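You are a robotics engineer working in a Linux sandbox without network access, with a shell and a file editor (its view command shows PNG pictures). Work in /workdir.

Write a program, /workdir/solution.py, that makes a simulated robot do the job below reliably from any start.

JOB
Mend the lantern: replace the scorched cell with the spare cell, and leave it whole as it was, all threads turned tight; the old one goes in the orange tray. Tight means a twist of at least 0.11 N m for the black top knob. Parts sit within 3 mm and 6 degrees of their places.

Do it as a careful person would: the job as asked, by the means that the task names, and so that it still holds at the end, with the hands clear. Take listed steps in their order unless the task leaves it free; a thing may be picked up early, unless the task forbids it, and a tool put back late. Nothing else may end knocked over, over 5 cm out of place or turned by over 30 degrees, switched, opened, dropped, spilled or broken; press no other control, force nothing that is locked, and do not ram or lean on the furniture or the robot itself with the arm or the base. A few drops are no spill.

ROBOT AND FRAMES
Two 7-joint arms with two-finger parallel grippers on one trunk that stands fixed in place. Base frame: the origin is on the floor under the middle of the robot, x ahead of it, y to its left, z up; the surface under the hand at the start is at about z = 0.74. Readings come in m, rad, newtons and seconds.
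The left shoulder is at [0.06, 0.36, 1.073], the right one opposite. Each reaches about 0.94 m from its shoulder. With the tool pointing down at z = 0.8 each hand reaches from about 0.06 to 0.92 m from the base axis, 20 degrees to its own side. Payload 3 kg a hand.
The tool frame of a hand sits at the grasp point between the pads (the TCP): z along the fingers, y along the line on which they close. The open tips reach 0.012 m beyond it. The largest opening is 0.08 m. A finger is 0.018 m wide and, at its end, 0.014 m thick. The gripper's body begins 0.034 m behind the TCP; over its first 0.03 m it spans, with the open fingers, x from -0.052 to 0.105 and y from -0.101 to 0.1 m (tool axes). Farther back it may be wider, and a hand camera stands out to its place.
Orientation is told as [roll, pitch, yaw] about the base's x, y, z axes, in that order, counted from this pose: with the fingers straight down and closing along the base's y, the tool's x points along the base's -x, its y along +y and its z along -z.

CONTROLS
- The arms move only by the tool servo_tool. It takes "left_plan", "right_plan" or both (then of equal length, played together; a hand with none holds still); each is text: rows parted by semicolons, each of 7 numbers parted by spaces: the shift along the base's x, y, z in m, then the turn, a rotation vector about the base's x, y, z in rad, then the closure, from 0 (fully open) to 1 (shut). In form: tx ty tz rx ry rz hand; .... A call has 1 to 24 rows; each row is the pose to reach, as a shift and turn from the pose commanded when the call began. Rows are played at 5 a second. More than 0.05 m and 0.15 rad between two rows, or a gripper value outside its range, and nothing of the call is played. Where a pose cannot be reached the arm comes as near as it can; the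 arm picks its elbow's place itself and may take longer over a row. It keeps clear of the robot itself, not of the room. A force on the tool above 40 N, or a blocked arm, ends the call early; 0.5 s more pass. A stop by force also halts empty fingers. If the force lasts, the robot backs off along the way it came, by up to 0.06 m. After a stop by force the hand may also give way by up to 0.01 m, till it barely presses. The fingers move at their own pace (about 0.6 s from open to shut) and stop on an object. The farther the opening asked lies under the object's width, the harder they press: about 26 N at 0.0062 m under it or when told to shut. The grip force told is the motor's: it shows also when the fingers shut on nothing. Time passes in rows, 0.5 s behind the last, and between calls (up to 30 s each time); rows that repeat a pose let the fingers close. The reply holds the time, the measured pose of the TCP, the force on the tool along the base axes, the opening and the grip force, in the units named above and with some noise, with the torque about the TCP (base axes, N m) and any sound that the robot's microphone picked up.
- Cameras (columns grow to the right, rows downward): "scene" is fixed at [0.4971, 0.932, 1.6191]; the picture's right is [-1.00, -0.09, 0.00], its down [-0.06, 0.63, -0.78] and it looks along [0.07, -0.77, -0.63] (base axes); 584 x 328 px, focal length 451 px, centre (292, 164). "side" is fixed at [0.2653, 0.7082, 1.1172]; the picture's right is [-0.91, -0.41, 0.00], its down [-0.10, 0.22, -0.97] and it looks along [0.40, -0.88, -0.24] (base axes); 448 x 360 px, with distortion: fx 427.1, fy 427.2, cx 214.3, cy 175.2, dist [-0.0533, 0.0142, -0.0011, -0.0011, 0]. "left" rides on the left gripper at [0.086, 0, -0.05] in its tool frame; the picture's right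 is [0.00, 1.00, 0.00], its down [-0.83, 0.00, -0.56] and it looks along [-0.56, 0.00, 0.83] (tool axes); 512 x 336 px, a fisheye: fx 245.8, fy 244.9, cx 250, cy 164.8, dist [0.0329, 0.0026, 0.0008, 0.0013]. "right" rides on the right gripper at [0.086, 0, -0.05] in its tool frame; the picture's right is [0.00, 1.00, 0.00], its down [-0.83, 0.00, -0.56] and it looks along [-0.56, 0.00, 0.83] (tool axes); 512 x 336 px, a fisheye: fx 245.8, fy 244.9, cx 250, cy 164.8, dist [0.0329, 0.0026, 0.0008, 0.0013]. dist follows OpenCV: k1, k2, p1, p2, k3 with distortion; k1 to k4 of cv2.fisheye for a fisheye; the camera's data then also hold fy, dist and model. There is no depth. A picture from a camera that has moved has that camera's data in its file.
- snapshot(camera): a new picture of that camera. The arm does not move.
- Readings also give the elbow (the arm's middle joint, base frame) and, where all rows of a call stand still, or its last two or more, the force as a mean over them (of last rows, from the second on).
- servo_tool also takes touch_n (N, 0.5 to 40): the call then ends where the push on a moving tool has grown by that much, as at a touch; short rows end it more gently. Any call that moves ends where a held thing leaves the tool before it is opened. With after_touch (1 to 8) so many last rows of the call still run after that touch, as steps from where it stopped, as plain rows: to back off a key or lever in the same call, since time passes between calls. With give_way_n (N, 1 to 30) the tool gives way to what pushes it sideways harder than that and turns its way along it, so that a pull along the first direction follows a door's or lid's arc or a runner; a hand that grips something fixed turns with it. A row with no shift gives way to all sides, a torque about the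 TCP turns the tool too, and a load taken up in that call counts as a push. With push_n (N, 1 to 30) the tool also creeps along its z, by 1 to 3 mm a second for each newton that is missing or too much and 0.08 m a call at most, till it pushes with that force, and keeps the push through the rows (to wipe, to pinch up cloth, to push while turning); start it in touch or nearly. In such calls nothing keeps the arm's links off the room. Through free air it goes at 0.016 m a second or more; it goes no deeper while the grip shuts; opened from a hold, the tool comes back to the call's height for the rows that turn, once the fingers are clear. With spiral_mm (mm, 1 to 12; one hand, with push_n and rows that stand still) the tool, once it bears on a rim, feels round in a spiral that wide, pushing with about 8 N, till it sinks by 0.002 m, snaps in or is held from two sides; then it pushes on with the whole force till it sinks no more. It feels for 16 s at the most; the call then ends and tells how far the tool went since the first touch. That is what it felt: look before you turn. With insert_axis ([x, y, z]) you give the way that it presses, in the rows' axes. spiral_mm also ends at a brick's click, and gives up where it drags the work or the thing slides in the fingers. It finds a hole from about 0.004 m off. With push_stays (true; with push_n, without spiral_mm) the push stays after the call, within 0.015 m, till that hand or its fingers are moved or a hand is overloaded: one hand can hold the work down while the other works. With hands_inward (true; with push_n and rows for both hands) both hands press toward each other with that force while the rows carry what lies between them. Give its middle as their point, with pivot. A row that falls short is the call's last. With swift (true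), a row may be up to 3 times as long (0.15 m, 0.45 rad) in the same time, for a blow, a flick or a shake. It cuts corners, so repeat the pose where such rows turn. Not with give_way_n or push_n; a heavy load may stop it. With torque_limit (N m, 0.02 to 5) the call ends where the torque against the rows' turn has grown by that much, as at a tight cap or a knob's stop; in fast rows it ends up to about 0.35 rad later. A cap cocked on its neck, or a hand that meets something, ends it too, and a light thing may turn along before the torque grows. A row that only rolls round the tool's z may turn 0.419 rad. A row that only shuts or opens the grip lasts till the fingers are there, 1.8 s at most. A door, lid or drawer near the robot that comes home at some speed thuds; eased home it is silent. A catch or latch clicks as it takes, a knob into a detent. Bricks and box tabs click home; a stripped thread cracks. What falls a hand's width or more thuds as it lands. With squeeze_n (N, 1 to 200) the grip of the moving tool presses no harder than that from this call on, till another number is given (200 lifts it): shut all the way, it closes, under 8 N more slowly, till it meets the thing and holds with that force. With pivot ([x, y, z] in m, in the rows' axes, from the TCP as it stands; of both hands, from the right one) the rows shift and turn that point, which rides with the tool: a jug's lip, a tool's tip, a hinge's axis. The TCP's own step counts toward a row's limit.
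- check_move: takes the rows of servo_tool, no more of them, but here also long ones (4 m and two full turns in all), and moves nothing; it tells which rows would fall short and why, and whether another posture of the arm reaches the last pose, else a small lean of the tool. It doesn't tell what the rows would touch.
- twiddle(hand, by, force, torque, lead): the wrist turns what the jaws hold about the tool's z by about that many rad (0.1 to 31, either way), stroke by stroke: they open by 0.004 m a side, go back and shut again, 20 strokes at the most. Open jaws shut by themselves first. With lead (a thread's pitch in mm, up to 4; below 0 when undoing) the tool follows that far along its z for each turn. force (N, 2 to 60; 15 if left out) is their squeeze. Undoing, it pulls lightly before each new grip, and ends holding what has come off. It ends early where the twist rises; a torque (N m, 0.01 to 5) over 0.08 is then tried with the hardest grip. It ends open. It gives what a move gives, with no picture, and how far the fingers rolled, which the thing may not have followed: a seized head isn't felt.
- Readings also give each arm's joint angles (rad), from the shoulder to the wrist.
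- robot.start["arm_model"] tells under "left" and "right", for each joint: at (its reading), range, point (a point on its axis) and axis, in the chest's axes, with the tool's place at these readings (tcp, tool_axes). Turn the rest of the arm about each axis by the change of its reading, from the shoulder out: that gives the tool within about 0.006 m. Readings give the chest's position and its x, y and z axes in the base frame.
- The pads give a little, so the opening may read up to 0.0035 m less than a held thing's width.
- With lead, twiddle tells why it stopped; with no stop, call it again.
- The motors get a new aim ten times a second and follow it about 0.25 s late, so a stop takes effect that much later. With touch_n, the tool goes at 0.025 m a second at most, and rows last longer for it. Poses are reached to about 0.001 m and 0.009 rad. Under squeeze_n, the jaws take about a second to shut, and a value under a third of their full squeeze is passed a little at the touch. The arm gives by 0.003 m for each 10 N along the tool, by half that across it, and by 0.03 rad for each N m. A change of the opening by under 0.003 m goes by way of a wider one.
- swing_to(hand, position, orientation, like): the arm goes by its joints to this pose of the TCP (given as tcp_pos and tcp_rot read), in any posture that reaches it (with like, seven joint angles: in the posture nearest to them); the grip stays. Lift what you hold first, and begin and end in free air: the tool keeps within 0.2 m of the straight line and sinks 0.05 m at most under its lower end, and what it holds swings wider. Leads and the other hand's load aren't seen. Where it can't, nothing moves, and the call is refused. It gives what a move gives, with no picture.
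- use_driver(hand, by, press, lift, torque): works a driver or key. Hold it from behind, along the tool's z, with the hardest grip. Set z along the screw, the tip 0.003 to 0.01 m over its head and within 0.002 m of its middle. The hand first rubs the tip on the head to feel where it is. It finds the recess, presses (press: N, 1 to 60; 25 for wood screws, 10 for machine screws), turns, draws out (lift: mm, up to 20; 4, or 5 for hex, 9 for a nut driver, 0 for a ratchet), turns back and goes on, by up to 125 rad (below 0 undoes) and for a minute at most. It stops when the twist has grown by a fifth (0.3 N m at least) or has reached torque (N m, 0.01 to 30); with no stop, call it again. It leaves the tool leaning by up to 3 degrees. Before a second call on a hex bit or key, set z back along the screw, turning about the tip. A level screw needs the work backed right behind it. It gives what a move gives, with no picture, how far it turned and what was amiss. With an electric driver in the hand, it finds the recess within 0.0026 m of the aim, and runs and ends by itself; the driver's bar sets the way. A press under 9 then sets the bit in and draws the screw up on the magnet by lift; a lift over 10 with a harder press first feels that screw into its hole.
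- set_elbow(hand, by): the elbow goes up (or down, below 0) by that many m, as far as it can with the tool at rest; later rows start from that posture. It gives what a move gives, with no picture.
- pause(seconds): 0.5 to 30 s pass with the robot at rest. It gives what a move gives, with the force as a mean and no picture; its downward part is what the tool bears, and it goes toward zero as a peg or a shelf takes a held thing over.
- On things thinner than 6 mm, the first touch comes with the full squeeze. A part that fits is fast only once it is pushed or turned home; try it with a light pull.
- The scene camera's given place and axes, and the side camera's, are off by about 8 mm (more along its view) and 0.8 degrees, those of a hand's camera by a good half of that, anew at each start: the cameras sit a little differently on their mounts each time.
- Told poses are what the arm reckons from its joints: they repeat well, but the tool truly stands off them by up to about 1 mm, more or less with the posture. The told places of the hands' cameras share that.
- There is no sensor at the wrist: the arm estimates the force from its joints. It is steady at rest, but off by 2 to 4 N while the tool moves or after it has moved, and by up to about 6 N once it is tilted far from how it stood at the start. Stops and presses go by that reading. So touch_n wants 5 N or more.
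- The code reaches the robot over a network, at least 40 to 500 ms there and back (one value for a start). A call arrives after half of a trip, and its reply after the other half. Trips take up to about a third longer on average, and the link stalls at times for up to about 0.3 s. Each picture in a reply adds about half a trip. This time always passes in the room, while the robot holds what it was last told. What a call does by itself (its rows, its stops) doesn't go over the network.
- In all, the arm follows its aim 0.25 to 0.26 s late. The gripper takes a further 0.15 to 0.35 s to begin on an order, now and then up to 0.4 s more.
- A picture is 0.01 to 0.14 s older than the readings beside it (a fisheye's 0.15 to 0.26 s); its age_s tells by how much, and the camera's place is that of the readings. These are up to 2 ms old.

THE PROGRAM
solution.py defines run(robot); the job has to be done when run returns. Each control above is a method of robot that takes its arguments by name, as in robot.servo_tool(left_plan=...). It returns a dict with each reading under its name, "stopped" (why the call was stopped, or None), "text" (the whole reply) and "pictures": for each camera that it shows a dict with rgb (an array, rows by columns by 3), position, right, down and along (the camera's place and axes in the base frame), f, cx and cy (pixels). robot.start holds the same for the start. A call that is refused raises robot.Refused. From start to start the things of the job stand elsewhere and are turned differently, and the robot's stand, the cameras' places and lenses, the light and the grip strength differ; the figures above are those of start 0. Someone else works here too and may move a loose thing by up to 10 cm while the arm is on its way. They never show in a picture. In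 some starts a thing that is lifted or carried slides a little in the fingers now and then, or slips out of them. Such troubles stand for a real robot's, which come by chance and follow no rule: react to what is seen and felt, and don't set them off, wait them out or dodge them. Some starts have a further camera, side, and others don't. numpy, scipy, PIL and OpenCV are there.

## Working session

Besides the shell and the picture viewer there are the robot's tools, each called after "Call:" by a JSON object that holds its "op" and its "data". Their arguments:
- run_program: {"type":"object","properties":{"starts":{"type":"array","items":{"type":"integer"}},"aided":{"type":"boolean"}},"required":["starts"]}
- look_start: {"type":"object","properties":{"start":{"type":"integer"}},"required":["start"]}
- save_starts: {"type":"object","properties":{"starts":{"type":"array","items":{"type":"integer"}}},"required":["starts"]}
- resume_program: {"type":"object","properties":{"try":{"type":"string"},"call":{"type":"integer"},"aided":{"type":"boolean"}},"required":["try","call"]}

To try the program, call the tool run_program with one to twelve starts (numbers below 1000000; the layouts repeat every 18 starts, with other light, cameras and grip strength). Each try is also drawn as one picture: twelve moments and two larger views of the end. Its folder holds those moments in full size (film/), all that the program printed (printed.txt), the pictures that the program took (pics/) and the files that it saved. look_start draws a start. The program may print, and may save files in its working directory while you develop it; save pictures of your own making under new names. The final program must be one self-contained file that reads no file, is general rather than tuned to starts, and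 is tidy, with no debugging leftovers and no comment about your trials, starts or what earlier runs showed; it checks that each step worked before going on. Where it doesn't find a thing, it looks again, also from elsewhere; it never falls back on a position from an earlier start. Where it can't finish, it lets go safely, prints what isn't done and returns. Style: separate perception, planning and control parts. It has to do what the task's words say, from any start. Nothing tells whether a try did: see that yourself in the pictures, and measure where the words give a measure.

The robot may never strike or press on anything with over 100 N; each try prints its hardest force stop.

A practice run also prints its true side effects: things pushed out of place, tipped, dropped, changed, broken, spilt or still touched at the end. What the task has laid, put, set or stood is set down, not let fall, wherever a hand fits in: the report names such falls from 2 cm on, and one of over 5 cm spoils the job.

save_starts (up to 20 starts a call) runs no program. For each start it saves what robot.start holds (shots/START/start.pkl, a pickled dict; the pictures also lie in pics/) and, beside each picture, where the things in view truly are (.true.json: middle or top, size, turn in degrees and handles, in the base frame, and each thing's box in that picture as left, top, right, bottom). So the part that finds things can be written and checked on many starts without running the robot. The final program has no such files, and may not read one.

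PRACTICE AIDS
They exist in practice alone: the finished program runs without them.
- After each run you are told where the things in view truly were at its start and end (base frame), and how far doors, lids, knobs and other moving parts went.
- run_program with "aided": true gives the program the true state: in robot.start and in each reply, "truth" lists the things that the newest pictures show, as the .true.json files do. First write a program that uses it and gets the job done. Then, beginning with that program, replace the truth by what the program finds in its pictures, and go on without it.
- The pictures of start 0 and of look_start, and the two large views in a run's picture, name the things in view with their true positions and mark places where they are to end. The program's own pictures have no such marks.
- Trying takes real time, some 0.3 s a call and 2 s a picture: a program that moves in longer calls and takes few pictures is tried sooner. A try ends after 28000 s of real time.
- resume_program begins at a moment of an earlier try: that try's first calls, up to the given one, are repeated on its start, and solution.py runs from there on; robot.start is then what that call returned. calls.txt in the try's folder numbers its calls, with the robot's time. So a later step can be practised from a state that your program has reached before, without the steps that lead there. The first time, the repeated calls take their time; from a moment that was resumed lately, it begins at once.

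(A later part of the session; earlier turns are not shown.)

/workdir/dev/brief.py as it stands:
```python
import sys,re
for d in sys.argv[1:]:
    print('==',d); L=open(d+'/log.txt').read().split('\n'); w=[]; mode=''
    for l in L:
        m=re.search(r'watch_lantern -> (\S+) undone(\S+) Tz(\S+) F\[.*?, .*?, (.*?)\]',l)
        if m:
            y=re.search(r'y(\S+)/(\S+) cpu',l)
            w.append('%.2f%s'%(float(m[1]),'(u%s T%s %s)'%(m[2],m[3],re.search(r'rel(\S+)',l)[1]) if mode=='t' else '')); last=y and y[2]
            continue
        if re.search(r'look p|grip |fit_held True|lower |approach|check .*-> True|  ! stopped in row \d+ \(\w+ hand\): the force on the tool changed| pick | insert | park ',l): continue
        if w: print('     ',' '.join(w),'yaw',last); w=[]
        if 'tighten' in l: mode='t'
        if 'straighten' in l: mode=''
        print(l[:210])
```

Call:
{"op": "run_program", "data": {"starts": [4,5,6,9,15,18,19,20,21,22,23,24], "aided": true}}

```text
start 4: the program ran to its end; ended at 915 s after 624 calls; force stops 0; side effects: none; picture: runs/024_start4/film.png
truly, at the start (base frame, m): green lantern foot middle [0.693, -0.132, 0.806], turned -113.0 degrees; spare cell middle [0.805, -0.141, 0.772], turned 96.0 degrees; lantern hood middle [0.683, -0.156, 0.809], turned -113.0 degrees; black top knob middle [0.683, -0.156, 0.874], turned -113.0 degrees; scrap top [0.83, 0.174, 0.744], turned -90.0 degrees; orange tray middle [0.83, 0.174, 0.754], turned -90.0 degrees; spare cell stand middle [0.73, -0.276, 0.752], turned -90.0 degrees
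truly, at the end (base frame, m): green lantern foot middle [0.692, -0.132, 0.806], turned -112.0 degrees; spare cell middle [0.667, -0.149, 0.786], turned 0.0 degrees; lantern hood middle [0.683, -0.155, 0.809], turned -112.0 degrees; black top knob middle [0.682, -0.156, 0.874], turned -38.0 degrees; scorched cell middle [0.835, 0.173, 0.753], turned 77.0 degrees; scrap top [0.83, 0.174, 0.744], turned -90.0 degrees
t871 The knob is tight: it took about 0.13 N m.
t915 The lantern is mended.

start 5: the program ran to its end; ended at 764 s after 528 calls; force stops 0; side effects: none; picture: runs/024_start5/film.png
truly, at the start (base frame, m): green lantern foot middle [0.724, -0.094, 0.806], turned -141.0 degrees; spare cell middle [0.748, -0.474, 0.772], turned 117.0 degrees; lantern hood middle [0.704, -0.11, 0.809], turned -141.0 degrees; black top knob middle [0.704, -0.11, 0.874], turned -141.0 degrees; scrap top [0.83, 0.074, 0.744], turned -90.0 degrees; orange tray middle [0.83, 0.074, 0.754], turned -90.0 degrees; spare cell stand middle [0.73, -0.376, 0.752], turned -90.0 degrees; lantern leaflet middle [0.938, -0.276, 0.873], turned -95.0 degrees
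truly, at the end (base frame, m): green lantern foot middle [0.724, -0.095, 0.806], turned -142.0 degrees; spare cell middle [0.694, -0.098, 0.786], turned 75.0 degrees; lantern hood middle [0.703, -0.111, 0.809], turned -142.0 degrees; black top knob middle [0.704, -0.111, 0.874], turned -5.0 degrees; scorched cell middle [0.836, 0.074, 0.753], turned 100.0 degrees; scrap top [0.83, 0.074, 0.744], turned -90.0 degrees; copper link middle [0.505, 0.65, 0.745], turned -90.0 degrees; black terminal lug middle [0.58, 0.654, 0.76], turned -90.0 degrees
t727 The knob is tight: it took about 0.29 N m.
t764 The lantern is mended.

start 6: the program ran to its end; ended at 855 s after 575 calls; force stops 0; side effects: none; picture: runs/024_start6/film.png
truly, at the start (base frame, m): green lantern foot middle [0.699, -0.035, 0.806], turned -169.0 degrees; spare cell middle [0.659, -0.384, 0.772], turned 90.0 degrees; lantern hood middle [0.673, -0.04, 0.809], turned -169.0 degrees; black top knob middle [0.673, -0.04, 0.874], turned -169.0 degrees; scrap top [0.83, 0.124, 0.744], turned -90.0 degrees; spare cell stand middle [0.73, -0.326, 0.752], turned -90.0 degrees
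truly, at the end (base frame, m): green lantern foot middle [0.698, -0.035, 0.806], turned -169.0 degrees; spare cell middle [0.669, -0.022, 0.786], turned 13.0 degrees; lantern hood middle [0.672, -0.039, 0.809], turned -169.0 degrees; black top knob middle [0.672, -0.04, 0.874], turned -31.0 degrees; scorched cell middle [0.833, 0.124, 0.753], turned 94.0 degrees; scrap top [0.83, 0.124, 0.744], turned -90.0 degrees
t380 Trouble: the scorched cell has slipped out of the fingers.
t811 The knob is tight: it took about 0.28 N m.
t855 The lantern is mended.

start 9: the program ran to its end; ended at 694 s after 529 calls; force stops 0; side effects: none; picture: runs/024_start9/film.png
truly, at the start (base frame, m): green lantern foot middle [0.792, -0.139, 0.806], turned -59.0 degrees; spare cell middle [0.823, -0.388, 0.772], turned 135.0 degrees; lantern hood middle [0.805, -0.161, 0.809], turned -59.0 degrees; black top knob middle [0.805, -0.161, 0.874], turned -59.0 degrees; scrap top [0.83, 0.074, 0.744], turned -90.0 degrees; orange tray middle [0.83, 0.074, 0.754], turned -90.0 degrees
truly, at the end (base frame, m): green lantern foot middle [0.791, -0.139, 0.806], turned -59.0 degrees; spare cell middle [0.79, -0.169, 0.786], turned 108.0 degrees; lantern hood middle [0.804, -0.162, 0.809], turned -59.0 degrees; black top knob middle [0.804, -0.161, 0.874], turned 70.0 degrees; scorched cell middle [0.834, 0.074, 0.753], turned 99.0 degrees; scrap top [0.83, 0.074, 0.744], turned -90.0 degrees; copper link middle [0.505, 0.65, 0.745], turned -90.0 degrees; black terminal lug middle [0.58, 0.654, 0.76], turned -90.0 degrees
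t664 The knob is tight: it took about 0.31 N m.
t694 The lantern is mended.

start 15: the program ran to its end; ended at 712 s after 514 calls; force stops 0; side effects: none; picture: runs/024_start15/film.png
truly, at the start (base frame, m): green lantern foot middle [0.618, -0.232, 0.806], turned -86.0 degrees; spare cell middle [0.651, -0.385, 0.772], turned 28.0 degrees; lantern hood middle [0.62, -0.258, 0.809], turned -86.0 degrees; black top knob middle [0.62, -0.258, 0.874], turned -86.0 degrees; scrap top [0.813, -0.246, 0.744], turned -83.0 degrees; spare cell stand middle [0.73, -0.426, 0.752], turned -90.0 degrees
truly, at the end (base frame, m): green lantern foot middle [0.618, -0.234, 0.806], turned -87.0 degrees; spare cell middle [0.603, -0.261, 0.786], turned 4.0 degrees; lantern hood middle [0.62, -0.26, 0.809], turned -87.0 degrees; black top knob middle [0.62, -0.26, 0.874], turned 41.0 degrees; scorched cell middle [0.813, -0.238, 0.753], turned 178.0 degrees; scrap top [0.813, -0.246, 0.744], turned -83.0 degrees; copper link middle [0.505, 0.6, 0.745], turned -90.0 degrees; black terminal lug middle [0.58, 0.604, 0.76], turned -90.0 degrees
t686 The knob is tight: it took about 0.28 N m.
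t712 The lantern is mended.

start 18: the program ran to its end; ended at 812 s after 559 calls; force stops 0; side effects: none; picture: runs/024_start18/film.png
truly, at the start (base frame, m): green lantern foot middle [0.567, -0.096, 0.806], turned -142.0 degrees; spare cell middle [0.67, 0.0, 0.772], turned -13.0 degrees; lantern hood middle [0.546, -0.113, 0.809], turned -142.0 degrees; black top knob middle [0.546, -0.113, 0.874], turned -142.0 degrees; scrap top [0.83, 0.174, 0.744], turned -90.0 degrees; orange tray middle [0.83, 0.174, 0.754], turned -90.0 degrees; spare cell stand middle [0.73, -0.276, 0.752], turned -90.0 degrees
truly, at the end (base frame, m): green lantern foot middle [0.566, -0.098, 0.806], turned -143.0 degrees; spare cell middle [0.535, -0.1, 0.786], turned -36.0 degrees; lantern hood middle [0.545, -0.114, 0.809], turned -142.0 degrees; black top knob middle [0.546, -0.113, 0.874], turned -1.0 degrees; scorched cell middle [0.839, 0.171, 0.753], turned 76.0 degrees; scrap top [0.83, 0.174, 0.744], turned -90.0 degrees
t773 The knob is tight: it took about 0.24 N m.
t812 The lantern is mended.

start 19: the program ran to its end; ended at 752 s after 526 calls; force stops 0; side effects: none; picture: runs/024_start19/film.png
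truly, at the start (base frame, m): green lantern foot middle [0.796, -0.133, 0.806], turned -75.0 degrees; spare cell middle [0.577, -0.268, 0.772], turned 146.0 degrees; lantern hood middle [0.803, -0.159, 0.809], turned -75.0 degrees; black top knob middle [0.803, -0.159, 0.874], turned -75.0 degrees; scrap top [0.822, 0.036, 0.744], turned -12.0 degrees; spare cell stand middle [0.78, -0.276, 0.752], turned -90.0 degrees
truly, at the end (base frame, m): green lantern foot middle [0.79, -0.134, 0.806], turned -64.0 degrees; spare cell middle [0.786, -0.165, 0.786], turned -168.0 degrees; lantern hood middle [0.801, -0.158, 0.809], turned -63.0 degrees; black top knob middle [0.801, -0.158, 0.874], turned 11.0 degrees; scorched cell middle [0.827, 0.037, 0.753], turned 78.0 degrees; scrap top [0.822, 0.036, 0.744], turned -11.0 degrees; spare cell stand middle [0.78, -0.276, 0.752], turned -90.0 degrees
t724 The knob is tight: it took about 0.14 N m.
t752 The lantern is mended.

start 20: the program ran to its end; ended at 776 s after 564 calls; force stops 0; side effects: none; picture: runs/024_start20/film.png
truly, at the start (base frame, m): green lantern foot middle [0.72, -0.119, 0.806], turned -125.0 degrees; spare cell middle [0.794, -0.264, 0.772], turned -63.0 degrees; lantern hood middle [0.706, -0.14, 0.809], turned -125.0 degrees; black top knob middle [0.706, -0.14, 0.874], turned -125.0 degrees; scrap top [0.83, 0.174, 0.744], turned -90.0 degrees; spare cell stand middle [0.798, -0.304, 0.752], turned -108.0 degrees; orange tray middle [0.83, 0.174, 0.754], turned -90.0 degrees
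truly, at the end (base frame, m): green lantern foot middle [0.721, -0.118, 0.806], turned -126.0 degrees; lantern hood middle [0.707, -0.14, 0.809], turned 138.0 degrees; black top knob middle [0.706, -0.139, 0.874], turned 4.0 degrees; scorched cell middle [0.835, 0.172, 0.753], turned 76.0 degrees; scrap top [0.83, 0.174, 0.744], turned -90.0 degrees
t738 The knob is tight: it took about 0.20 N m.
t776 The lantern is mended.

start 21: the program ran to its end; ended at 829 s after 539 calls; force stops 0; side effects: none; picture: runs/024_start21/film.png
truly, at the start (base frame, m): green lantern foot middle [0.726, -0.144, 0.806], turned -146.0 degrees; spare cell middle [0.833, -0.19, 0.772], turned -65.0 degrees; lantern hood middle [0.704, -0.159, 0.809], turned -146.0 degrees; black top knob middle [0.704, -0.159, 0.874], turned -146.0 degrees; scrap top [0.88, 0.024, 0.744], turned -90.0 degrees
truly, at the end (base frame, m): green lantern foot middle [0.725, -0.144, 0.806], turned -147.0 degrees; spare cell middle [0.694, -0.143, 0.786], turned 150.0 degrees; lantern hood middle [0.704, -0.157, 0.809], turned -148.0 degrees; black top knob middle [0.703, -0.158, 0.874], turned -10.0 degrees; scorched cell middle [0.883, 0.023, 0.753], turned 88.0 degrees; scrap top [0.88, 0.024, 0.744], turned -90.0 degrees; copper link middle [0.555, 0.6, 0.745], turned -90.0 degrees; black terminal lug middle [0.63, 0.604, 0.76], turned -90.0 degrees
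t788 The knob is tight: it took about 0.31 N m.
t829 The lantern is mended.

start 22: the program ran to its end; ended at 990 s after 615 calls; force stops 0; side effects: none; picture: runs/024_start22/film.png
truly, at the start (base frame, m): green lantern foot middle [0.693, -0.132, 0.806], turned -113.0 degrees; spare cell middle [0.805, -0.141, 0.772], turned 96.0 degrees; lantern hood middle [0.683, -0.156, 0.809], turned -113.0 degrees; black top knob middle [0.683, -0.156, 0.874], turned -113.0 degrees; scrap top [0.83, 0.174, 0.744], turned -90.0 degrees; orange tray middle [0.83, 0.174, 0.754], turned -90.0 degrees; spare cell stand middle [0.73, -0.276, 0.752], turned -90.0 degrees
truly, at the end (base frame, m): green lantern foot middle [0.692, -0.132, 0.806], turned -113.0 degrees; spare cell middle [0.666, -0.149, 0.786], turned -16.0 degrees; lantern hood middle [0.681, -0.155, 0.809], turned 145.0 degrees; black top knob middle [0.682, -0.156, 0.874], turned -36.0 degrees; scorched cell middle [0.837, 0.172, 0.753], turned 76.0 degrees; scrap top [0.83, 0.174, 0.744], turned -90.0 degrees
t616 Trouble: the fingers have missed the hood.
t942 The knob is tight: it took about 0.18 N m.
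t989 The lantern is mended.

start 23: the program ran to its end; ended at 740 s after 509 calls; force stops 0; side effects: none; picture: runs/024_start23/film.png
truly, at the start (base frame, m): green lantern foot middle [0.724, -0.094, 0.806], turned -141.0 degrees; spare cell middle [0.748, -0.474, 0.772], turned 117.0 degrees; lantern hood middle [0.704, -0.11, 0.809], turned -141.0 degrees; black top knob middle [0.704, -0.11, 0.874], turned -141.0 degrees; scrap top [0.83, 0.074, 0.744], turned -90.0 degrees; orange tray middle [0.83, 0.074, 0.754], turned -90.0 degrees; spare cell stand middle [0.73, -0.376, 0.752], turned -90.0 degrees
truly, at the end (base frame, m): green lantern foot middle [0.72, -0.096, 0.806], turned -146.0 degrees; spare cell middle [0.689, -0.095, 0.786], turned 70.0 degrees; lantern hood middle [0.698, -0.109, 0.809], turned -146.0 degrees; black top knob middle [0.698, -0.11, 0.874], turned -7.0 degrees; scorched cell middle [0.835, 0.075, 0.753], turned 99.0 degrees; scrap top [0.83, 0.074, 0.744], turned -90.0 degrees; copper link middle [0.505, 0.65, 0.745], turned -90.0 degrees; black terminal lug middle [0.58, 0.654, 0.76], turned -90.0 degrees
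t717 The knob is tight: it took about 0.28 N m.
t740 The lantern is mended.

start 24: the program ran to its end; ended at 446 s after 282 calls; force stops 0; side effects: none; picture: runs/024_start24/film.png
truly, at the start (base frame, m): green lantern foot middle [0.699, -0.035, 0.806], turned -169.0 degrees; spare cell middle [0.659, -0.384, 0.772], turned 90.0 degrees; lantern hood middle [0.673, -0.04, 0.809], turned -169.0 degrees; black top knob middle [0.673, -0.04, 0.874], turned -169.0 degrees; scrap top [0.83, 0.124, 0.744], turned -90.0 degrees; spare cell stand middle [0.73, -0.326, 0.752], turned -90.0 degrees; orange tray middle [0.83, 0.124, 0.754], turned -90.0 degrees
truly, at the end (base frame, m): green lantern foot middle [0.699, -0.025, 0.806], turned -164.0 degrees; purple cell middle [0.662, -0.044, 0.786], turned -163.0 degrees; purple cell middle [0.69, -0.036, 0.786], turned -164.0 degrees; spare cell middle [0.659, -0.384, 0.772], turned 90.0 degrees; white lamp deck middle [0.64, -0.201, 0.757], turned -176.0 degrees; lantern hood middle [0.76, -0.18, 0.795], turned -177.0 degrees; black top knob middle [0.52, 0.04, 0.75], turned -28.0 degrees; scorched cell middle [0.669, -0.016, 0.814], turned -163.0 degrees; scrap top [0.83, 0.124, 0.744], turned -90.0 degrees; copper link middle [0.505, 0.7, 0.745], turned -90.0 degrees
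t414 Trouble: the scorched cell has slipped out of the fingers.
t422 Trouble: no hand can get at the scorched cell.
t425 Trouble: no hand can get at the scorched cell.
t428 Trouble: no hand can get at the scorched cell.
t430 Trouble: no hand can get at the scorched cell.
t433 Trouble: no hand can get at the scorched cell.
t436 Trouble: no hand can get at the scorched cell.
t438 Trouble: no hand can get at the scorched cell.
t446 Not done: lay the scorched cell in the tray; put the spare cell in; put the lamp deck back; put the hood back; screw the knob tight; leave the lantern as it stood; check the work.
```

```bash
cd /workdir && python dev/t13.py $(ls -d runs/024_start* | grep -v start24); grep -c ELBOW runs/024_start*/log.txt; python dev/brief.py runs/024_start24 | tail -50
```

```text
runs/024_start15 engage rel 182.0 total 2215 (6.15 turns = 2214) model undone -0.23 -63:0.05 -55:0.04 -46:-0.13 -38:-0.10 -29:0.09 -21:-0.07 -18:0.13 -13:0.18 -6:0.38 -1:0.34* 0:0.39* 0:0.11* 1:0.30*
runs/024_start18 engage rel 187.0 total 2205 (6.15 turns = 2214) model undone -0.36 -67:0.08 -59:-0.02 -50:0.02 -41:0.05 -33:0.15 -28:0.18 -26:0.23 -19:0.09 -13:0.06 -12:0.18* -10:0.38* -10:0.22 -10:0.24 -9:0.25*
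runs/024_start19 engage rel 120.0 total 2206 (6.15 turns = 2214) model undone 0.27 -51:0.01 -43:-0.03 -36:0.09 -30:0.25* -23:0.06 -19:0.24* -12:0.20 -10:0.19* -8:0.01*
runs/024_start20 engage rel 172.0 total 2202 (6.15 turns = 2214) model undone -0.54 -67:0.11 -58:0.07 -50:0.13 -41:0.14 -37:0.15* -28:0.28 -20:0.32 -17:0.21 -16:0.14* -16:0.14 -12:0.21* -13:0.20 -12:0.19 -12:0.26*
runs/024_start21 engage rel 189.0 total 2211 (6.15 turns = 2214) model undone -0.22 -72:0.13 -63:0.04 -55:-0.05 -46:-0.00 -38:0.17 -29:0.07 -22:0.26 -13:0.31 -5:0.38 -3:0.30* -3:0.30* -3:0.21
runs/024_start22 engage rel 123.0 total 2207 (6.15 turns = 2214) model undone -0.88 -67:-0.02 -58:-0.08 -51:-0.00 -42:0.09 -34:0.09 -26:0.04 -19:0.19 -14:0.30 -9:0.30 -8:0.22* -9:0.22 -8:0.17 -8:0.21 -8:-0.00 -8:0.26* -8:0.17* -7:0.25*
runs/024_start23 engage rel 189.0 total 2209 (6.15 turns = 2214) model undone -0.52 -66:-0.09 -57:0.03 -49:0.10 -40:0.12 -32:0.13 -23:0.17 -15:0.19 -14:0.32 -15:0.22 -11:0.42 -5:0.24 -5:0.22
runs/024_start4 engage rel 123.0 total 2209 (6.15 turns = 2214) model undone -1.69 -79:-0.13 -70:-0.14 -63:-0.12 -54:-0.27 -46:-0.10 -37:0.06 -29:0.10 -22:0.05 -21:0.14 -20:0.21 -14:0.23 -14:-0.13 -14:0.14 -11:0.18* -7:0.22 -6:0.23 -7:0.02 -6:0.09 -6:-0.11* -6:0.10* -6:0.16 -6:0.01 -6:0.24* -5:0.21*
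runs/024_start5 engage rel 189.0 total 2211 (6.15 turns = 2214) model undone -0.04 -66:0.04 -57:-0.02 -48:-0.02 -40:0.05 -31:-0.01 -23:0.16 -14:0.28 -6:0.42 -4:0.06* -3:0.36* -3:0.29*
runs/024_start6 engage rel 188.0 total 2209 (6.15 turns = 2214) model undone -0.05 -63:-0.04 -55:0.13 -46:-0.01 -38:0.15 -30:0.23 -23:0.19 -17:0.31 -9:0.20 -7:0.31* -5:0.28* -5:0.29*
runs/024_start9 engage rel 172.0 total 2202 (6.15 turns = 2214) model undone 0.12 -64:-0.03 -55:0.02 -49:0.23 -41:0.06 -36:0.08* -29:0.21 -22:0.29 -15:0.35 -14:0.33* -12:0.36*
-130 10 mean 0.018 sd 0.062 drag 0.00
-120 11 mean 0.013 sd 0.063 drag 0.00
-110 14 mean 0.013 sd 0.069 drag 0.00
-100 13 mean -0.005 sd 0.070 drag 0.00
-90 14 mean -0.023 sd 0.071 drag 0.00
-80 12 mean 0.001 sd 0.078 drag 0.00
-70 12 mean -0.008 sd 0.076 drag 0.00
-60 13 mean -0.013 sd 0.090 drag 0.00
-50 14 mean 0.036 sd 0.093 drag 0.00
-40 13 mean 0.086 sd 0.072 drag 0.15
-30 19 mean 0.153 sd 0.094 drag 0.05
-20 32 mean 0.216 sd 0.103 drag 0.25
-10 41 mean 0.214 sd 0.116 drag 0.51
0 3 mean 0.267 sd 0.117 drag 1.00
runs/024_start15/log.txt:0
runs/024_start18/log.txt:0
runs/024_start19/log.txt:17
runs/024_start20/log.txt:0
runs/024_start21/log.txt:0
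runs/024_start22/log.txt:0
runs/024_start23/log.txt:0
runs/024_start24/log.txt:0
runs/024_start4/log.txt:0
runs/024_start5/log.txt:0
runs/024_start6/log.txt:0
runs/024_start9/log.txt:0
t64 c39   unscrew
      -0.00 0.00 0.00 0.00 0.00 -0.00 0.00 -0.00 0.04 0.01 -0.01 0.00 0.04 0.00 0.01 0.00 -0.02 0.00 0.02 0.01 -0.01 0.00 0.01 0.00 -0.01 0.00 yaw -164
t232 c151    comes_off -> True  cpu0.3
t254 c163 take_off hood
t299 c190 take_off lamp deck
t341 c215 identify
t346 c218 dispose
t350 c219   calibrate
t414 c255     ! stopped in row 7 (left hand): the held thing left the tool; the comman [] [0.6557, 0.0266, 0.841] [-2.0, 0.2, 0.1]
t414 c255 PRINT Trouble: the scorched cell has slipped out of the fingers.
t415 c256 dispose
t415 c256  search scorched cell
t419 c259  search scorched cell -> None knob[-0.1 1.3 -0.1] hood[-0.6 0.7 -0.2] deck[-1.2 0.8 0.2] old[10.2 -7.8 -41.8] tilt180/9 spare[0.7 -1.4 0.5] tray[3. 1.] foot[-0.8 0.6] y0/-164 cpu0.8
t419 c259  clear_way scorched cell
t419 c259   search scorched cell
t422 c262   search scorched cell -> None knob[-0.1 1.3 -0.1] hood[-0.6 0.7 -0.2] deck[-1.4 0.4 0.2] old[10.4 -5.3 -41.9] tilt180/9 spare[0.7 -1.4 0.5] tray[2. 2.] foot[-1.2 0.5] y0/-164 cpu0.3
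t422 c262 PRINT Trouble: no hand can get at the scorched cell.
t422 c262 dispose
t422 c262  clear_way scorched cell
t422 c262   search scorched cell
t425 c265   search scorched cell -> None knob[-0.1 1.3 -0.1] hood[-0.6 0.7 -0.2] deck[-1.4 0.5 0.2] old[ 8.4 -4.8 -41.8] tilt180/9 spare[0.7 -1.4 0.5] tray[2. 2.] foot[-1.1 0.6] y0/-164 cpu0.3
t425 c265 PRINT Trouble: no hand can get at the scorched cell.
t425 c265 dispose
t425 c265  clear_way scorched cell
t425 c265   search scorched cell
t428 c268   search scorched cell -> None knob[-0.1 1.3 -0.1] hood[-0.6 0.7 -0.2] deck[-1.2 0.4 0.2] old[ 3.7 -0.9 -41.9] tilt180/9 spare[0.7 -1.4 0.5] tray[2. 2.] foot[-1.  0.5] y0/-164 cpu0.3
t428 c268 PRINT Trouble: no hand can get at the scorched cell.
t428 c268 dispose
t428 c268  clear_way scorched cell
t428 c268   search scorched cell
t430 c271   search scorched cell -> None knob[-0.6 1.1 -0.2] hood[-0.6 0.7 -0.2] deck[-1.2 0.5 0.2] old[ 4.1 -0.9 -41.8] tilt180/9 spare[0.7 -1.4 0.5] tray[3. 2.] foot[-0.9 0.6] y0/-164 cpu0.3
t430 c271 PRINT Trouble: no hand can get at the scorched cell.
t430 c271 dispose
t430 c271  clear_way scorched cell
t430 c271   search scorched cell
t433 c274   search scorched cell -> None knob[-0.5 0.9 -0.2] hood[-0.6 0.7 -0.2] deck[-1.2 0.7 0.2] old[ 4.8 -1.7 -41.8] tilt180/9 spare[0.7 -1.4 0.5] tray[2. 1.] foot[-1.  0.5] y0/-164 cpu0.3
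t433 c274 PRINT Trouble: no hand can get at the scorched cell.
t433 c274 dispose
t433 c274  clear_way scorched cell
t433 c274   search scorched cell
t436 c277   search scorched cell -> None knob[-0.5 1. -0.2] hood[-0.6 0.7 -0.2] deck[-1.2 0.5 0.2] old[ 4.3 -1.8 -41.8] tilt180/9 spare[0.7 -1.4 0.5] tray[2. 1.] foot[-1.  0.4] y0/-164 cpu0.3
t436 c277 PRINT Trouble: no hand can get at the scorched cell.
t436 c277 dispose
t436 c277  clear_way scorched cell
t436 c277   search scorched cell
t438 c280   search scorched cell -> None knob[-1.2 1.2 -0.2] hood[-0.6 0.7 -0.2] deck[-1.7 0.9 0.2] old[ 2.7  0. -41.9] tilt180/9 spare[0.7 -1.4 0.5] tray[2. 2.] foot[-1.4 0.8] y0/-164 cpu0.3
t438 c280 PRINT Trouble: no hand can get at the scorched cell.
t438 c280 retire
t446 c282 PRINT Not done: lay the scorched cell in the tray; put the spare cell in; put the lamp deck back; put the hood back; screw the knob tight; leave the lantern as it stood; check the work.
```

View /workdir/runs/024_start24/film.png

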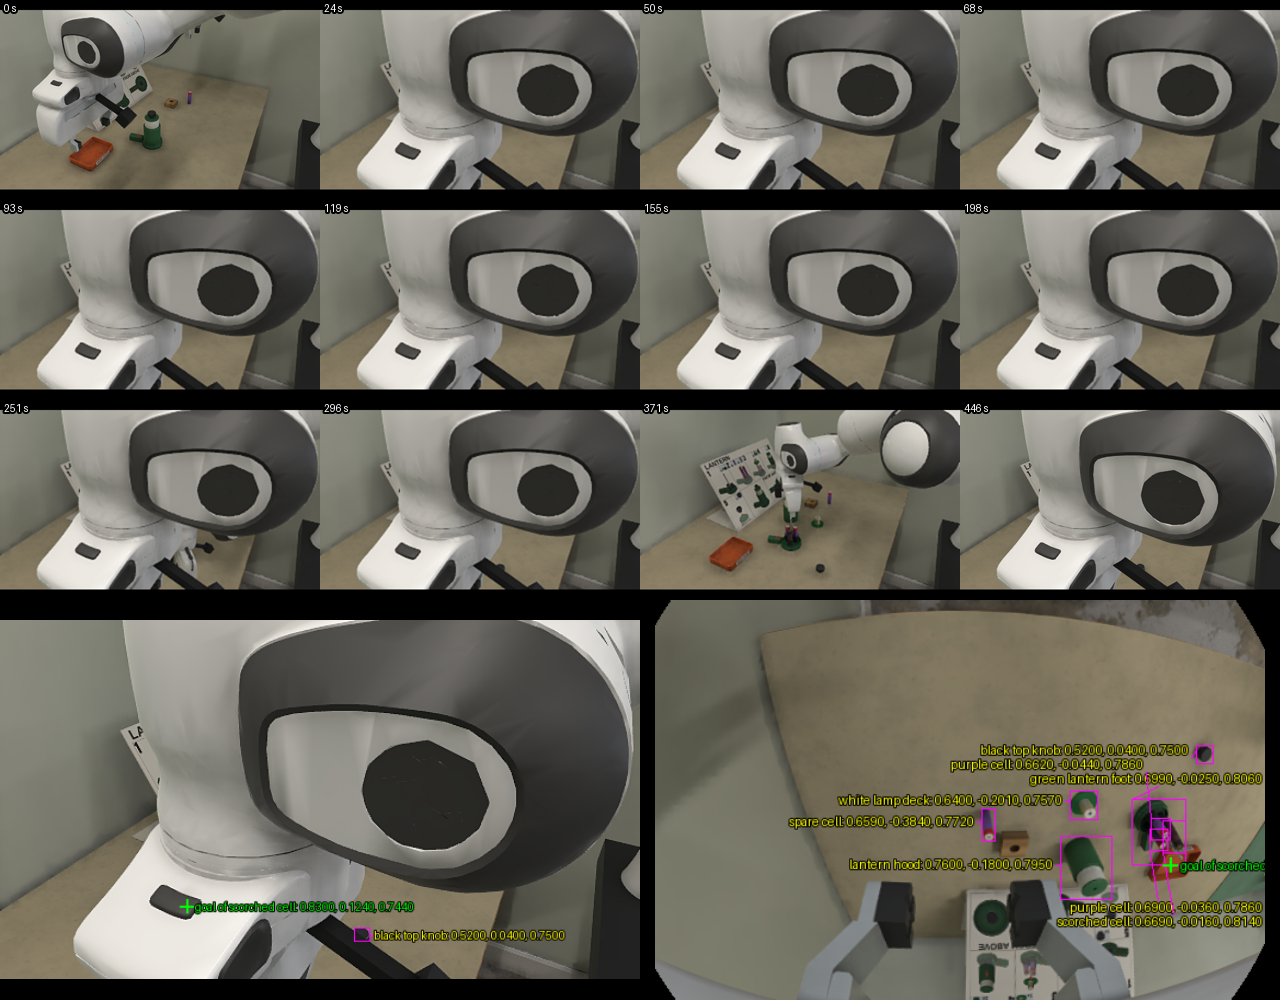

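```bash
cd /workdir && grep -n "t3[89][0-9] \|t4[01][0-9] " runs/024_start24/log.txt | cut -c1-260; echo; grep -B12 -A25 "slipped" runs/024_start6/log.txt | cut -c1-220
```

```text
157:t382 c240      look p059 left S(0.6727 -0.0322 0.9163 y-192 l0)
158:t389 c242   approach [1: S(0.6674 -0.0122 0.8053 y-74 l35)] 0.9050 -> S(0.6674 -0.0122 0.8053 y-74 l35) S(0.6670 -0.0117 0.9184 y-74 l17) cpu0.0
159:t389 c243     look p060 left S(0.6670 -0.0117 0.9184 y-74 l17)
160:t389 c243   check scorched cell -> True knob[0.  0.1 -0.1] hood[-1.6 1. -0.2] deck[-1.8 1.2 0.2] spare[0.7 -1.4 0.5] tray[0. 2.] foot[-1.3 0.5] y0/-164 cpu0.4
161:t399 c246   lower 0.8548 -> False S(0.6668 -0.0123 0.8544 y-74 l35) cpu0.0
162:t399 c247     look p061 left S(0.6668 -0.0123 0.8544 y-74 l35)
163:t399 c247   check scorched cell -> True knob[0.  0.1 -0.1] hood[-0.6 0.7 -0.2] deck[-1.1 1.  0.1] spare[0.7 -1.4 0.5] tray[0. 2.] foot[-0.8 0.5] y0/-164 cpu0.4
164:t405 c249   lower 0.8053 -> False S(0.6680 -0.0126 0.8058 y-74 l35) cpu0.0
165:t411 c254   grip scorched cell -> None w0.0176 cpu0.0
166:t414 c255     ! stopped in row 7 (left hand): the held thing left the tool; the comman [] [0.6557, 0.0266, 0.841] [-2.0, 0.2, 0.1]
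167:t414 c255 PRINT Trouble: the scorched cell has slipped out of the fingers.
168:t415 c256 dispose
169:t415 c256  search scorched cell
170:t419 c259     look p062 left S(0.6219 0.0454 0.9523 y-29 l-9)
171:t419 c259  search scorched cell -> None knob[-0.1 1.3 -0.1] hood[-0.6 0.7 -0.2] deck[-1.2 0.8 0.2] old[10.2 -7.8 -41.8] tilt180/9 spare[0.7 -1.4 0.5] tray[3. 1.] foot[-0.8 0.6] y0/-164 cpu0.8
172:t419 c259  clear_way scorched cell
173:t419 c259   search scorched cell

t337 c229      look p057 left S(0.6729 -0.0397 0.9160 y36 l0)
t342 c232      look p058 left S(0.6735 -0.0402 0.9162 y-78 l-0)
t347 c235      look p059 left S(0.6735 -0.0394 0.9163 y-193 l0)
t354 c237   approach [1: S(0.6693 -0.0217 0.8048 y-78 l35)] 0.9050 -> S(0.6693 -0.0217 0.8048 y-78 l35) S(0.6692 -0.0217 0.9178 y-78 l17) cpu0.0
t354 c238     look p060 left S(0.6692 -0.0217 0.9178 y-78 l17)
t354 c238   check scorched cell -> True knob[1.1 -1. -0.1] hood[0.9 -0.8 -0.3] deck[-0.3 0.6 0.4] spare[0.3 -0.7 0.5] tray[2. 1.] foot[0.9 -1.5] y-0/-168 cpu0.4
t363 c241   lower 0.8549 -> False S(0.6701 -0.0224 0.8551 y-78 l35) cpu0.0
t363 c242     look p061 left S(0.6701 -0.0224 0.8551 y-78 l35)
t363 c242   check scorched cell -> True knob[0.5 -0.1 -0.1] hood[0.3 -0.1 -0.6] deck[-0.3 0.6 0.4] spare[0.3 -0.7 0.5] tray[2. 1.] foot[0.4 -1.1] y-0/-168 cpu0.4
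t372 c247   lower 0.8050 -> False S(0.6695 -0.0215 0.8053 y-78 l35) cpu0.0
t377 c252   grip scorched cell -> None w0.0178 cpu0.0
t380 c253     ! stopped in row 7 (left hand): the held thing left the tool; the comman [] [0.6621, 0.0176, 0.8413] [-0.1, 1.3, 0.0]
t380 c253 PRINT Trouble: the scorched cell has slipped out of the fingers.
t381 c254 dispose
t381 c254  search scorched cell
t385 c257     look p062 left S(0.6284 0.0366 0.9518 y-29 l-8)
t385 c257  search scorched cell -> None knob[-0.2 -0.6 -0.1] hood[0.3 -0.1 -0.6] deck[0.1 -0.9 0.2] spare[0.3 -0.7 0.5] tray[1. -2.] foot[-0.2 -1.1] y-0/-168 cpu0.4
t385 c257  pick scorched cell
t388 c259   approach [1: S(0.6692 -0.0219 0.8049 y-78 l35)] 0.9050 -> S(0.6692 -0.0219 0.8049 y-78 l35) S(0.6696 -0.0222 0.9190 y-78 l17) cpu0.0
t388 c260     look p063 left S(0.6696 -0.0222 0.9190 y-78 l17)
t388 c260   check scorched cell -> True knob[0.3 -0.1 -0.1] hood[-0.  0.2 -0.2] deck[0.1 -0.9 0.2] spare[0.3 -0.7 0.5] tray[1. -2.] foot[-0.1 -1.1] y0/-168 cpu0.4
t398 c263   lower 0.8547 -> False S(0.6692 -0.0222 0.8552 y-78 l35) cpu0.0
t398 c264     look p064 left S(0.6692 -0.0222 0.8552 y-78 l35)
t398 c264   check scorched cell -> True knob[0.6 0. -0.1] hood[0.4 -0.1 -0.5] deck[0.1 -0.9 0.2] spare[0.3 -0.7 0.5] tray[1. -2.] foot[0.4 -1.1] y0/-168 cpu0.4
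t407 c269   lower 0.8050 -> False S(0.6691 -0.0215 0.8046 y-78 l35) cpu0.0
t409 c271   grip scorched cell -> None w0.0178 cpu0.0
t412 c274     look p065 left S(0.6614 0.0165 0.8418 y-78 l35)
t412 c274     fit_held True [ 0.1  0.2 -0.4] lean34.8
t412 c274   check None -> True knob[0.4 0.1 -0.1] hood[0.4 -0. -0.5] deck[0.1 -0.9 0.2] old*[-0. -1.  0.5] spare[0.3 -0.7 0.5] tray[1. -2.] foot[0.4 -1.1] y0/-168 cpu0.2
t418 c276  approach [25: S(0.8130 0.1209 0.7714 y-177 l-35)] 0.7800 -> S(0.8130 0.1209 0.7714 y-177 l-35) S(0.8133 0.1210 0.8102 y-177 l-35) cpu0.0
t418 c277    look p066 left S(0.8133 0.1210 0.8102 y-177 l-35)
t418 c277    fit_held True [ 0.5  0.2 -0.3] lean34.6
t418 c277  check tray -> True knob[0.4 0.1 -0.1] hood[0.4 -0. -0.5] deck[0.1 -0.9 0.2] old*[0.1 -0.7 -0.1] tilt70/70 spare[0.3 -0.7 0.5] tray[-0. -1.] foot[0.4 -1.1] y0/-168 cpu0.3
t423 c279    ! stopped in row 16 (left hand): the force on the tool changed by as muc [] [0.813, 0.1216, 0.7696] [0.6, 1.2, 0.2]
t423 c279  lower 0.7638 -> True S(0.8130 0.1216 0.7696 y-177 l-36) cpu0.0
t426 c282    look p067 left S(0.8126 0.1225 0.8202 y-177 l-36)
t426 c282  check scorched cell -> True knob[0.4 0.1 -0.1] hood[0.4 -0. -0.5] deck[0.1 -0.9 0.2] old[-0.5 -1.4 -3.8] tilt90/90 spare[0.3 -0.7 0.5] tray[0. -1.] foot[0.4 -1.1] y0/-168 cpu0.2
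t426 c282 put_in spare cell
```

```bash
cd /workdir && grep ELBOW runs/024_start19/log.txt | cut -c1-220; python dev/brief.py runs/024_start19 | tail -12; grep -B14 -A14 "missed the hood" runs/024_start22/log.txt | cut -c1-240
```

```text
t361 c236      ELBOW [0.2561, -0.4159, 1.3278] [-0.574, 0.475, 0.812, 2.278, 1.97, -0.002, -2.583] [0.5732, -0.2716, 0.841] [0.0, -0.614, 0.7]
t378 c247      ELBOW [0.2461, -0.4721, 1.3169] [-0.874, 0.564, 1.023, 2.403, -1.936, 0.674, 2.066] [0.5718, -0.2681, 0.8411] [-0.003, -0.609, -0.346]
t380 c249      ELBOW [0.246, -0.4769, 1.314] [-0.888, 0.579, 1.037, 2.403, -1.944, 0.686, 2.075] [0.5719, -0.2683, 0.8402] [0.007, -0.609, -0.361]
t384 c250      ELBOW [0.2762, -0.5311, 1.248] [-0.932, 0.86, 1.056, 2.375, -2.128, 0.885, 2.072] [0.5723, -0.2678, 0.79] [0.007, -0.609, -0.36]
t385 c251      ELBOW [0.275, -0.538, 1.2429] [-0.953, 0.885, 1.073, 2.381, -2.133, 0.908, 2.046] [0.5719, -0.2686, 0.79] [-0.003, -0.607, -0.344]
t387 c252      ELBOW [0.275, -0.538, 1.2429] [-0.953, 0.885, 1.075, 2.381, -2.133, 0.908, 2.046] [0.5719, -0.2685, 0.7901] [-0.003, -0.607, -0.344]
t388 c253      ELBOW [0.253, -0.5489, 1.2571] [-1.065, 0.86, 1.21, 2.423, -2.044, 0.93, 1.96] [0.5726, -0.2688, 0.8306] [-0.005, -0.607, -0.344]
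t464 c306      ELBOW [0.3022, -0.542, 1.195] [-0.908, 1.096, 1.262, 1.604, -1.084, 1.281, 0.553] [0.7389, -0.3606, 0.9161] [0.0, -0.002, -0.004]
t467 c308      ELBOW [0.3022, -0.542, 1.195] [-0.906, 1.096, 1.262, 1.602, -1.084, 1.281, 0.552] [0.739, -0.3604, 0.9161] [0.0, 0.0, -0.004]
t468 c309      ELBOW [0.3029, -0.5409, 1.1949] [-0.904, 1.096, 1.262, 1.6, -1.084, 1.283, 0.545] [0.7392, -0.3596, 0.9159] [0.0, 0.0, 0.005]
t471 c310      ELBOW [0.3071, -0.542, 1.184] [-0.888, 1.122, 1.213, 1.609, -1.108, 1.234, 0.553] [0.739, -0.3595, 0.885] [0.0, 0.0, 0.005]
t473 c312      ELBOW [0.3078, -0.5412, 1.183] [-0.883, 1.124, 1.21, 1.604, -1.107, 1.232, 0.56] [0.74, -0.3596, 0.8836] [0.0, 0.0, -0.003]
t477 c313      ELBOW [0.3171, -0.541, 1.16] [-0.855, 1.185, 1.147, 1.595, -1.161, 1.171, 0.574] [0.7405, -0.3594, 0.8342] [0.0, 0.0, -0.003]
t478 c314      ELBOW [0.317, -0.5419, 1.1611] [-0.857, 1.183, 1.148, 1.599, -1.162, 1.169, 0.567] [0.7396, -0.359, 0.8343] [0.0, 0.0, 0.005]
t480 c315      ELBOW [0.317, -0.5419, 1.1611] [-0.859, 1.183, 1.148, 1.599, -1.161, 1.169, 0.567] [0.7396, -0.3591, 0.8343] [0.0, 0.0, 0.005]
t482 c316      ELBOW [0.31, -0.5431, 1.1781] [-0.885, 1.143, 1.211, 1.606, -1.129, 1.23, 0.559] [0.7394, -0.3584, 0.8753] [0.0, 0.0, 0.005]
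t752 c526    ELBOW [0.1518, -0.6079, 1.265] [-1.506, 1.021, 1.957, 2.25, -0.892, 1.527, 0.67] [0.5142, -0.3048, 1.0747] [-0.005, 0.042, 0.155]
t738 c515  search hood
t741 c518  search hood -> None old[-3.1 1.3 -4.8] tilt90/90 tray[-2. 1.] foot[-2.7 -0.3] y-0/-64 cpu0.5
t741 c518  search knob
t743 c521  search knob -> None old[-2.9 1.5 -4.8] tilt90/90 tray[-2. 1.] foot[-2.9 -0.1] y-0/-64 cpu0.5
t743 c521  search scorched cell
t746 c524  search scorched cell -> None old[-1.8 0.9 -4.9] tilt90/90 tray[-1. 1.] foot[-2.6 -0.3] y-0/-64 cpu0.4
t746 c524  dispose
t746 c524 retire
t752 c526    ELBOW [0.1518, -0.6079, 1.265] [-1.506, 1.021, 1.957, 2.25, -0.892, 1.527, 0.67] [0.5142, -0.3048, 1.0747] [-0.005, 0.042, 0.155]
t752 c526    ! stopped in row 15 (right hand): the arm was blocked (forearm on someth [] [0.5142, -0.3048, 1.0747] [0.4, 1.0, -1.1]
t752 c526 PRINT The lantern is mended.

t586 c348     ! stopped in row 22 (right hand): the force on the tool changed by as mu [] [0.681, -0.1584, 0.8435] [1.5, -0.4, 1.1]
t586 c348   lower 0.8352 -> True S(0.6810 -0.1584 0.8435 y18 l-0) cpu0.0
t590 c351    look p081 right S(0.6809 -0.1582 0.8934 y18 l-0)
t590 c351  check lamp deck -> True knob[-1.3 -0.7 -0.1] hood[-1.4 -0.3 -0.1] old[-0.4 3.1 -4.2] tilt90/90 tray[2. 2.] foot[-1.2 -0.5] y-0/-114 cpu0.4
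t590 c351 put_in hood
t590 c351  insert hood
t590 c351   pick hood
t594 c353    approach [36: S(0.6996 0.0197 0.8350 y31 l0)] 0.9050 -> S(0.6996 0.0197 0.8350 y31 l0) S(0.6998 0.0198 0.9159 y30 l0) cpu0.0
t594 c354      look p082 right S(0.6998 0.0198 0.9159 y30 l0)
t594 c354    check hood -> True knob[-1.3 -0.7 -0.1] hood[-0.9 -0.5 -0.3] old[-1.7 2.1 -4.4] tilt90/90 tray[0. 1.] foot[-1.2 -0.5] y-0/-114 cpu0.2
t601 c357    lower 0.8848 -> False S(0.7007 0.0194 0.8852 y31 l0) cpu0.0
t601 c358      look p083 right S(0.7007 0.0194 0.8852 y31 l0)
t601 c358    check hood -> True knob[-1.3 -0.7 -0.1] hood[-0.6 -0.4 -0.3] old[-1.4 3. -4.3] tilt90/90 tray[1. 2.] foot[-1.2 -0.5] y-0/-114 cpu0.3
t610 c362    lower 0.8349 -> False S(0.7006 0.0200 0.8354 y30 l-0) cpu0.0
t616 c367 PRINT Trouble: the fingers have missed the hood.
t617 c368 put_in hood
t617 c368  insert hood
t617 c368   pick hood
t619 c370    approach [36: S(0.7004 0.0196 0.8349 y31 l0)] 0.9050 -> S(0.7004 0.0196 0.8349 y31 l0) S(0.7008 0.0193 0.9161 y31 l-0) cpu0.0
t619 c371      look p084 right S(0.7008 0.0193 0.9161 y31 l-0)
t619 c371    check hood -> False knob[-1.3 -0.7 -0.1] hood[-0.9 0.1 -0.4] old[-2.2 2. -4.4] tilt90/90 tray[-0. 1.] foot[-1.2 -0.5] y-0/-114 cpu0.8
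t623 c373    approach [38: S(0.6551 0.0081 0.8348 y32 l0)] 0.9050 -> S(0.6551 0.0081 0.8348 y32 l0) S(0.6548 0.0082 0.9160 y32 l0) cpu0.0
t623 c374      look p085 right S(0.6548 0.0082 0.9160 y32 l0)
t623 c374    check hood -> True knob[-0.8 -0.6 -0.2] hood[-0.9 -0.1 -0.4] old[-2.2 2. -4.4] tilt90/90 tray[-0. 1.] foot[-0.7 -0.6] y-0/-114 cpu0.3
t630 c377    lower 0.8847 -> False S(0.6555 0.0083 0.8845 y32 l0) cpu0.0
t630 c378      look p086 right S(0.6555 0.0083 0.8845 y32 l0)
t630 c378    check hood -> True knob[-0.8 -0.4 -0.2] hood[-0.9 0.1 -0.3] old[-1.5 2.5 -4.4] tilt90/90 tray[0. 2.] foot[-0.5 -0.6] y-0/-114 cpu0.4
t640 c383    lower 0.8349 -> False S(0.6552 0.0077 0.8349 y32 l0) cpu0.0
t643 c385    grip hood -> None w0.0502 cpu0.0
```

```bash
cd /workdir && for d in runs/018_* runs/019_* runs/02[014]_*; do grep -H -B3 -A7 "slipped out" $d/log.txt | grep -v "look p\|approach" | sed 's/runs\///; s/\/log.txt//' | cut -c1-230; done; grep -h "fit_held" runs/02[14]_*/log.txt | awk -F'[][]' '{split($2,a," "); if (a[1]^2+a[2]^2+a[3]^2>6) print}' | cut -c1-100
```

```text
018_start4-t459 c293    check spare cell -> True knob[-0.1 0.6 -0.1] hood[0.  0.2 -0.1] deck[-0.7 -0.2 0.1] old[0.2 6.2 -4.2] tilt90/90 spare[-0.1 1.  0.5] foot[-0.6 1.1] y1/-110 cpu0.2
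018_start4-t468 c298    lower 0.7910 -> False S(0.6757 -0.3594 0.7916 y0 l35) cpu0.0
018_start4-t474 c303    grip spare cell -> None w0.0175 cpu0.0
018_start4:t475 c304 PRINT Trouble: the spare cell has slipped out of the fingers.
018_start4-t476 c305 put_in spare cell
018_start4-t476 c305  search spare cell
018_start4-t480 c308  search spare cell -> None knob[0.1 -0.1 -0.1] hood[0.  0.2 -0.1] deck[-0.1 0.5 0.2] old[0.2 6.2 -4.2] tilt90/90 spare[-0.3 -0.1 0.5] foot[-0.7 0.1] y1/-110 cpu0.6
018_start4-t480 c308  insert spare cell
018_start4-t480 c308   pick spare cell
021_start12-t322 c227     fit_held True [-0.3 -0.  -0.6] lean35.3
021_start12-t322 c227   check None -> True knob[-0.7 -1.7 -0.1] hood[1.1 0.2 -0.4] deck[-0.1 0.2 0.1] old*[-0.1 0.5 0.5] spare[-0.1 -0.1 0.4] tray[2. 1.] foot[0.8 0.6] y1/-65 cpu0.3
021_start12-t328 c229    ! stopped in row 24 (right hand): the held thing left the tool; the comm [] [0.7973, -0.1104, 0.8284] [1.5, 2.5, 0.5]
021_start12:t328 c229 PRINT Trouble: the scorched cell has slipped out of the fingers.
021_start12-t330 c230 dispose
021_start12-t330 c230  search scorched cell
021_start12-t335 c233  search scorched cell -> None knob[0.6 -0.6 -0.1] hood[1.1 0.2 -0.4] deck[-0.1 0.2 0.1] old[0. -0.6 0. ] tilt90/90 spare[0.4 -0.1 0.5] tray[1. -1.] foot[0.4 0.3] y0/-65 cpu1.5
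021_start12-t335 c233  pick scorched cell
021_start16-t349 c257    check spare cell -> True knob[-0.4 1.8 -0.2] hood[-0.1 1. -0.5] old[2.3 3.3 -4.5] tilt90/90 spare[1. 0.5 0.6] tray[3. 3.] foot[0.1 1.2] y-0/-62 cpu0.3
021_start16-t357 c262    lower 0.7911 -> False S(0.6940 -0.1481 0.7913 y4 l35) cpu0.0
021_start16-t359 c264    grip spare cell -> None w0.0174 cpu0.0
021_start16:t360 c265 PRINT Trouble: the spare cell has slipped out of the fingers.
021_start16-t361 c266 put_in spare cell
021_start16-t361 c266  search spare cell
021_start16-t364 c269  search spare cell -> None knob[-0.4 3.7 -0.2] hood[0.1 0.9 -0.3] deck[0.7 1. 0.3] old[2.3 3.3 -4.5] tilt90/90 spare[-0.2 0.5 0.5] tray[3. 3.] foot[-0.2 0.6] y0/-62 cpu0.7
021_start16-t364 c269  insert spare cell
021_start16-t364 c269   pick spare cell
021_start7-t277 c169   check None -> True knob[-1.3 -0.1 -0.2] hood*[-0.5 -0.2 -0. ] spare[-0.3 -0.5 0.5] tray[-1. 1.] foot[-1.2 -0.1] y-0/-105 cpu0.4
021_start7-t277 c169  park hood right
021_start7-t284 c171     ! stopped in row 14 (right hand): the held thing left the tool; the comm [] [0.6196, 0.0994, 0.8745] [-1.1, 0.0, 0.0]
021_start7:t284 c171 PRINT Trouble: the hood has slipped out of the fingers.
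021_start7-t285 c172 take_off hood
021_start7-t285 c172  search hood
021_start7-t288 c175  search hood -> None knob[-1.3 -0.1 -0.2] hood[-1.3 -0.2 -0.3] spare[-0.3 -0.5 0.5] tray[-1. -0.] foot[-1.  0.6] y0/-105 cpu1.4
021_start7-t288 c175 take_off lamp deck
021_start7-t288 c175  pick lamp deck
--
021_start7-t539 c317      fit_held True [-0.   0.1 -0.4] lean-0.1
021_start7-t539 c317    check None -> True knob[-1.2 0.6 -0.1] hood*[-0.8 0.7 0.3] old[-1.6 1.1 -4.5] tilt90/90 tray[0. -0.] foot[-1.1 0.6] y0/-105 cpu0.2
021_start7-t542 c319     ! stopped in row 7 (right hand): the held thing left the tool; the comma [] [0.6404, 0.0674, 0.9735] [-0.2, -1.0, 0.3]
021_start7:t542 c319 PRINT Trouble: the hood has slipped out of the fingers.
021_start7-t543 c320 put_in hood
021_start7-t543 c320  search hood
021_start7-t545 c323  search hood -> None knob[-0.6 1.6 -0.1] hood[-1.1 0.6 -0.2] old[-2.1 1. -4.5] tilt90/90 tray[-0. -0.] foot[-0.8 0.9] y-0/-105 cpu1.5
021_start7-t545 c323  insert hood
021_start7-t545 c323   pick hood
024_start24-t405 c249   lower 0.8053 -> False S(0.6680 -0.0126 0.8058 y-74 l35) cpu0.0
024_start24-t411 c254   grip scorched cell -> None w0.0176 cpu0.0
024_start24-t414 c255     ! stopped in row 7 (left hand): the held thing left the tool; the comman [] [0.6557, 0.0266, 0.841] [-2.0, 0.2, 0.1]
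024_start24:t414 c255 PRINT Trouble: the scorched cell has slipped out of the fingers.
024_start24-t415 c256 dispose
024_start24-t415 c256  search scorched cell
024_start24-t419 c259  search scorched cell -> None knob[-0.1 1.3 -0.1] hood[-0.6 0.7 -0.2] deck[-1.2 0.8 0.2] old[10.2 -7.8 -41.8] tilt180/9 spare[0.7 -1.4 0.5] tray[3. 1.] foot[-0.8 0.6] y0/-164 cpu0.8
024_start24-t419 c259  clear_way scorched cell
024_start24-t419 c259   search scorched cell
024_start6-t372 c247   lower 0.8050 -> False S(0.6695 -0.0215 0.8053 y-78 l35) cpu0.0
024_start6-t377 c252   grip scorched cell -> None w0.0178 cpu0.0
024_start6-t380 c253     ! stopped in row 7 (left hand): the held thing left the tool; the comman [] [0.6621, 0.0176, 0.8413] [-0.1, 1.3, 0.0]
024_start6:t380 c253 PRINT Trouble: the scorched cell has slipped out of the fingers.
024_start6-t381 c254 dispose
024_start6-t381 c254  search scorched cell
024_start6-t385 c257  search scorched cell -> None knob[-0.2 -0.6 -0.1] hood[0.3 -0.1 -0.6] deck[0.1 -0.9 0.2] spare[0.3 -0.7 0.5] tray[1. -2.] foot[-0.2 -1.1] y-0/-168 cpu0.4
024_start6-t385 c257  pick scorched cell
t539 c357     fit_held True [-0.3 -0.4  4.1] lean-0.1
t521 c341      fit_held True [-0.4 -0.2  4.7] lean0.0
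t578 c371     fit_held True [0.3 0.6 5.2] lean-0.2
```

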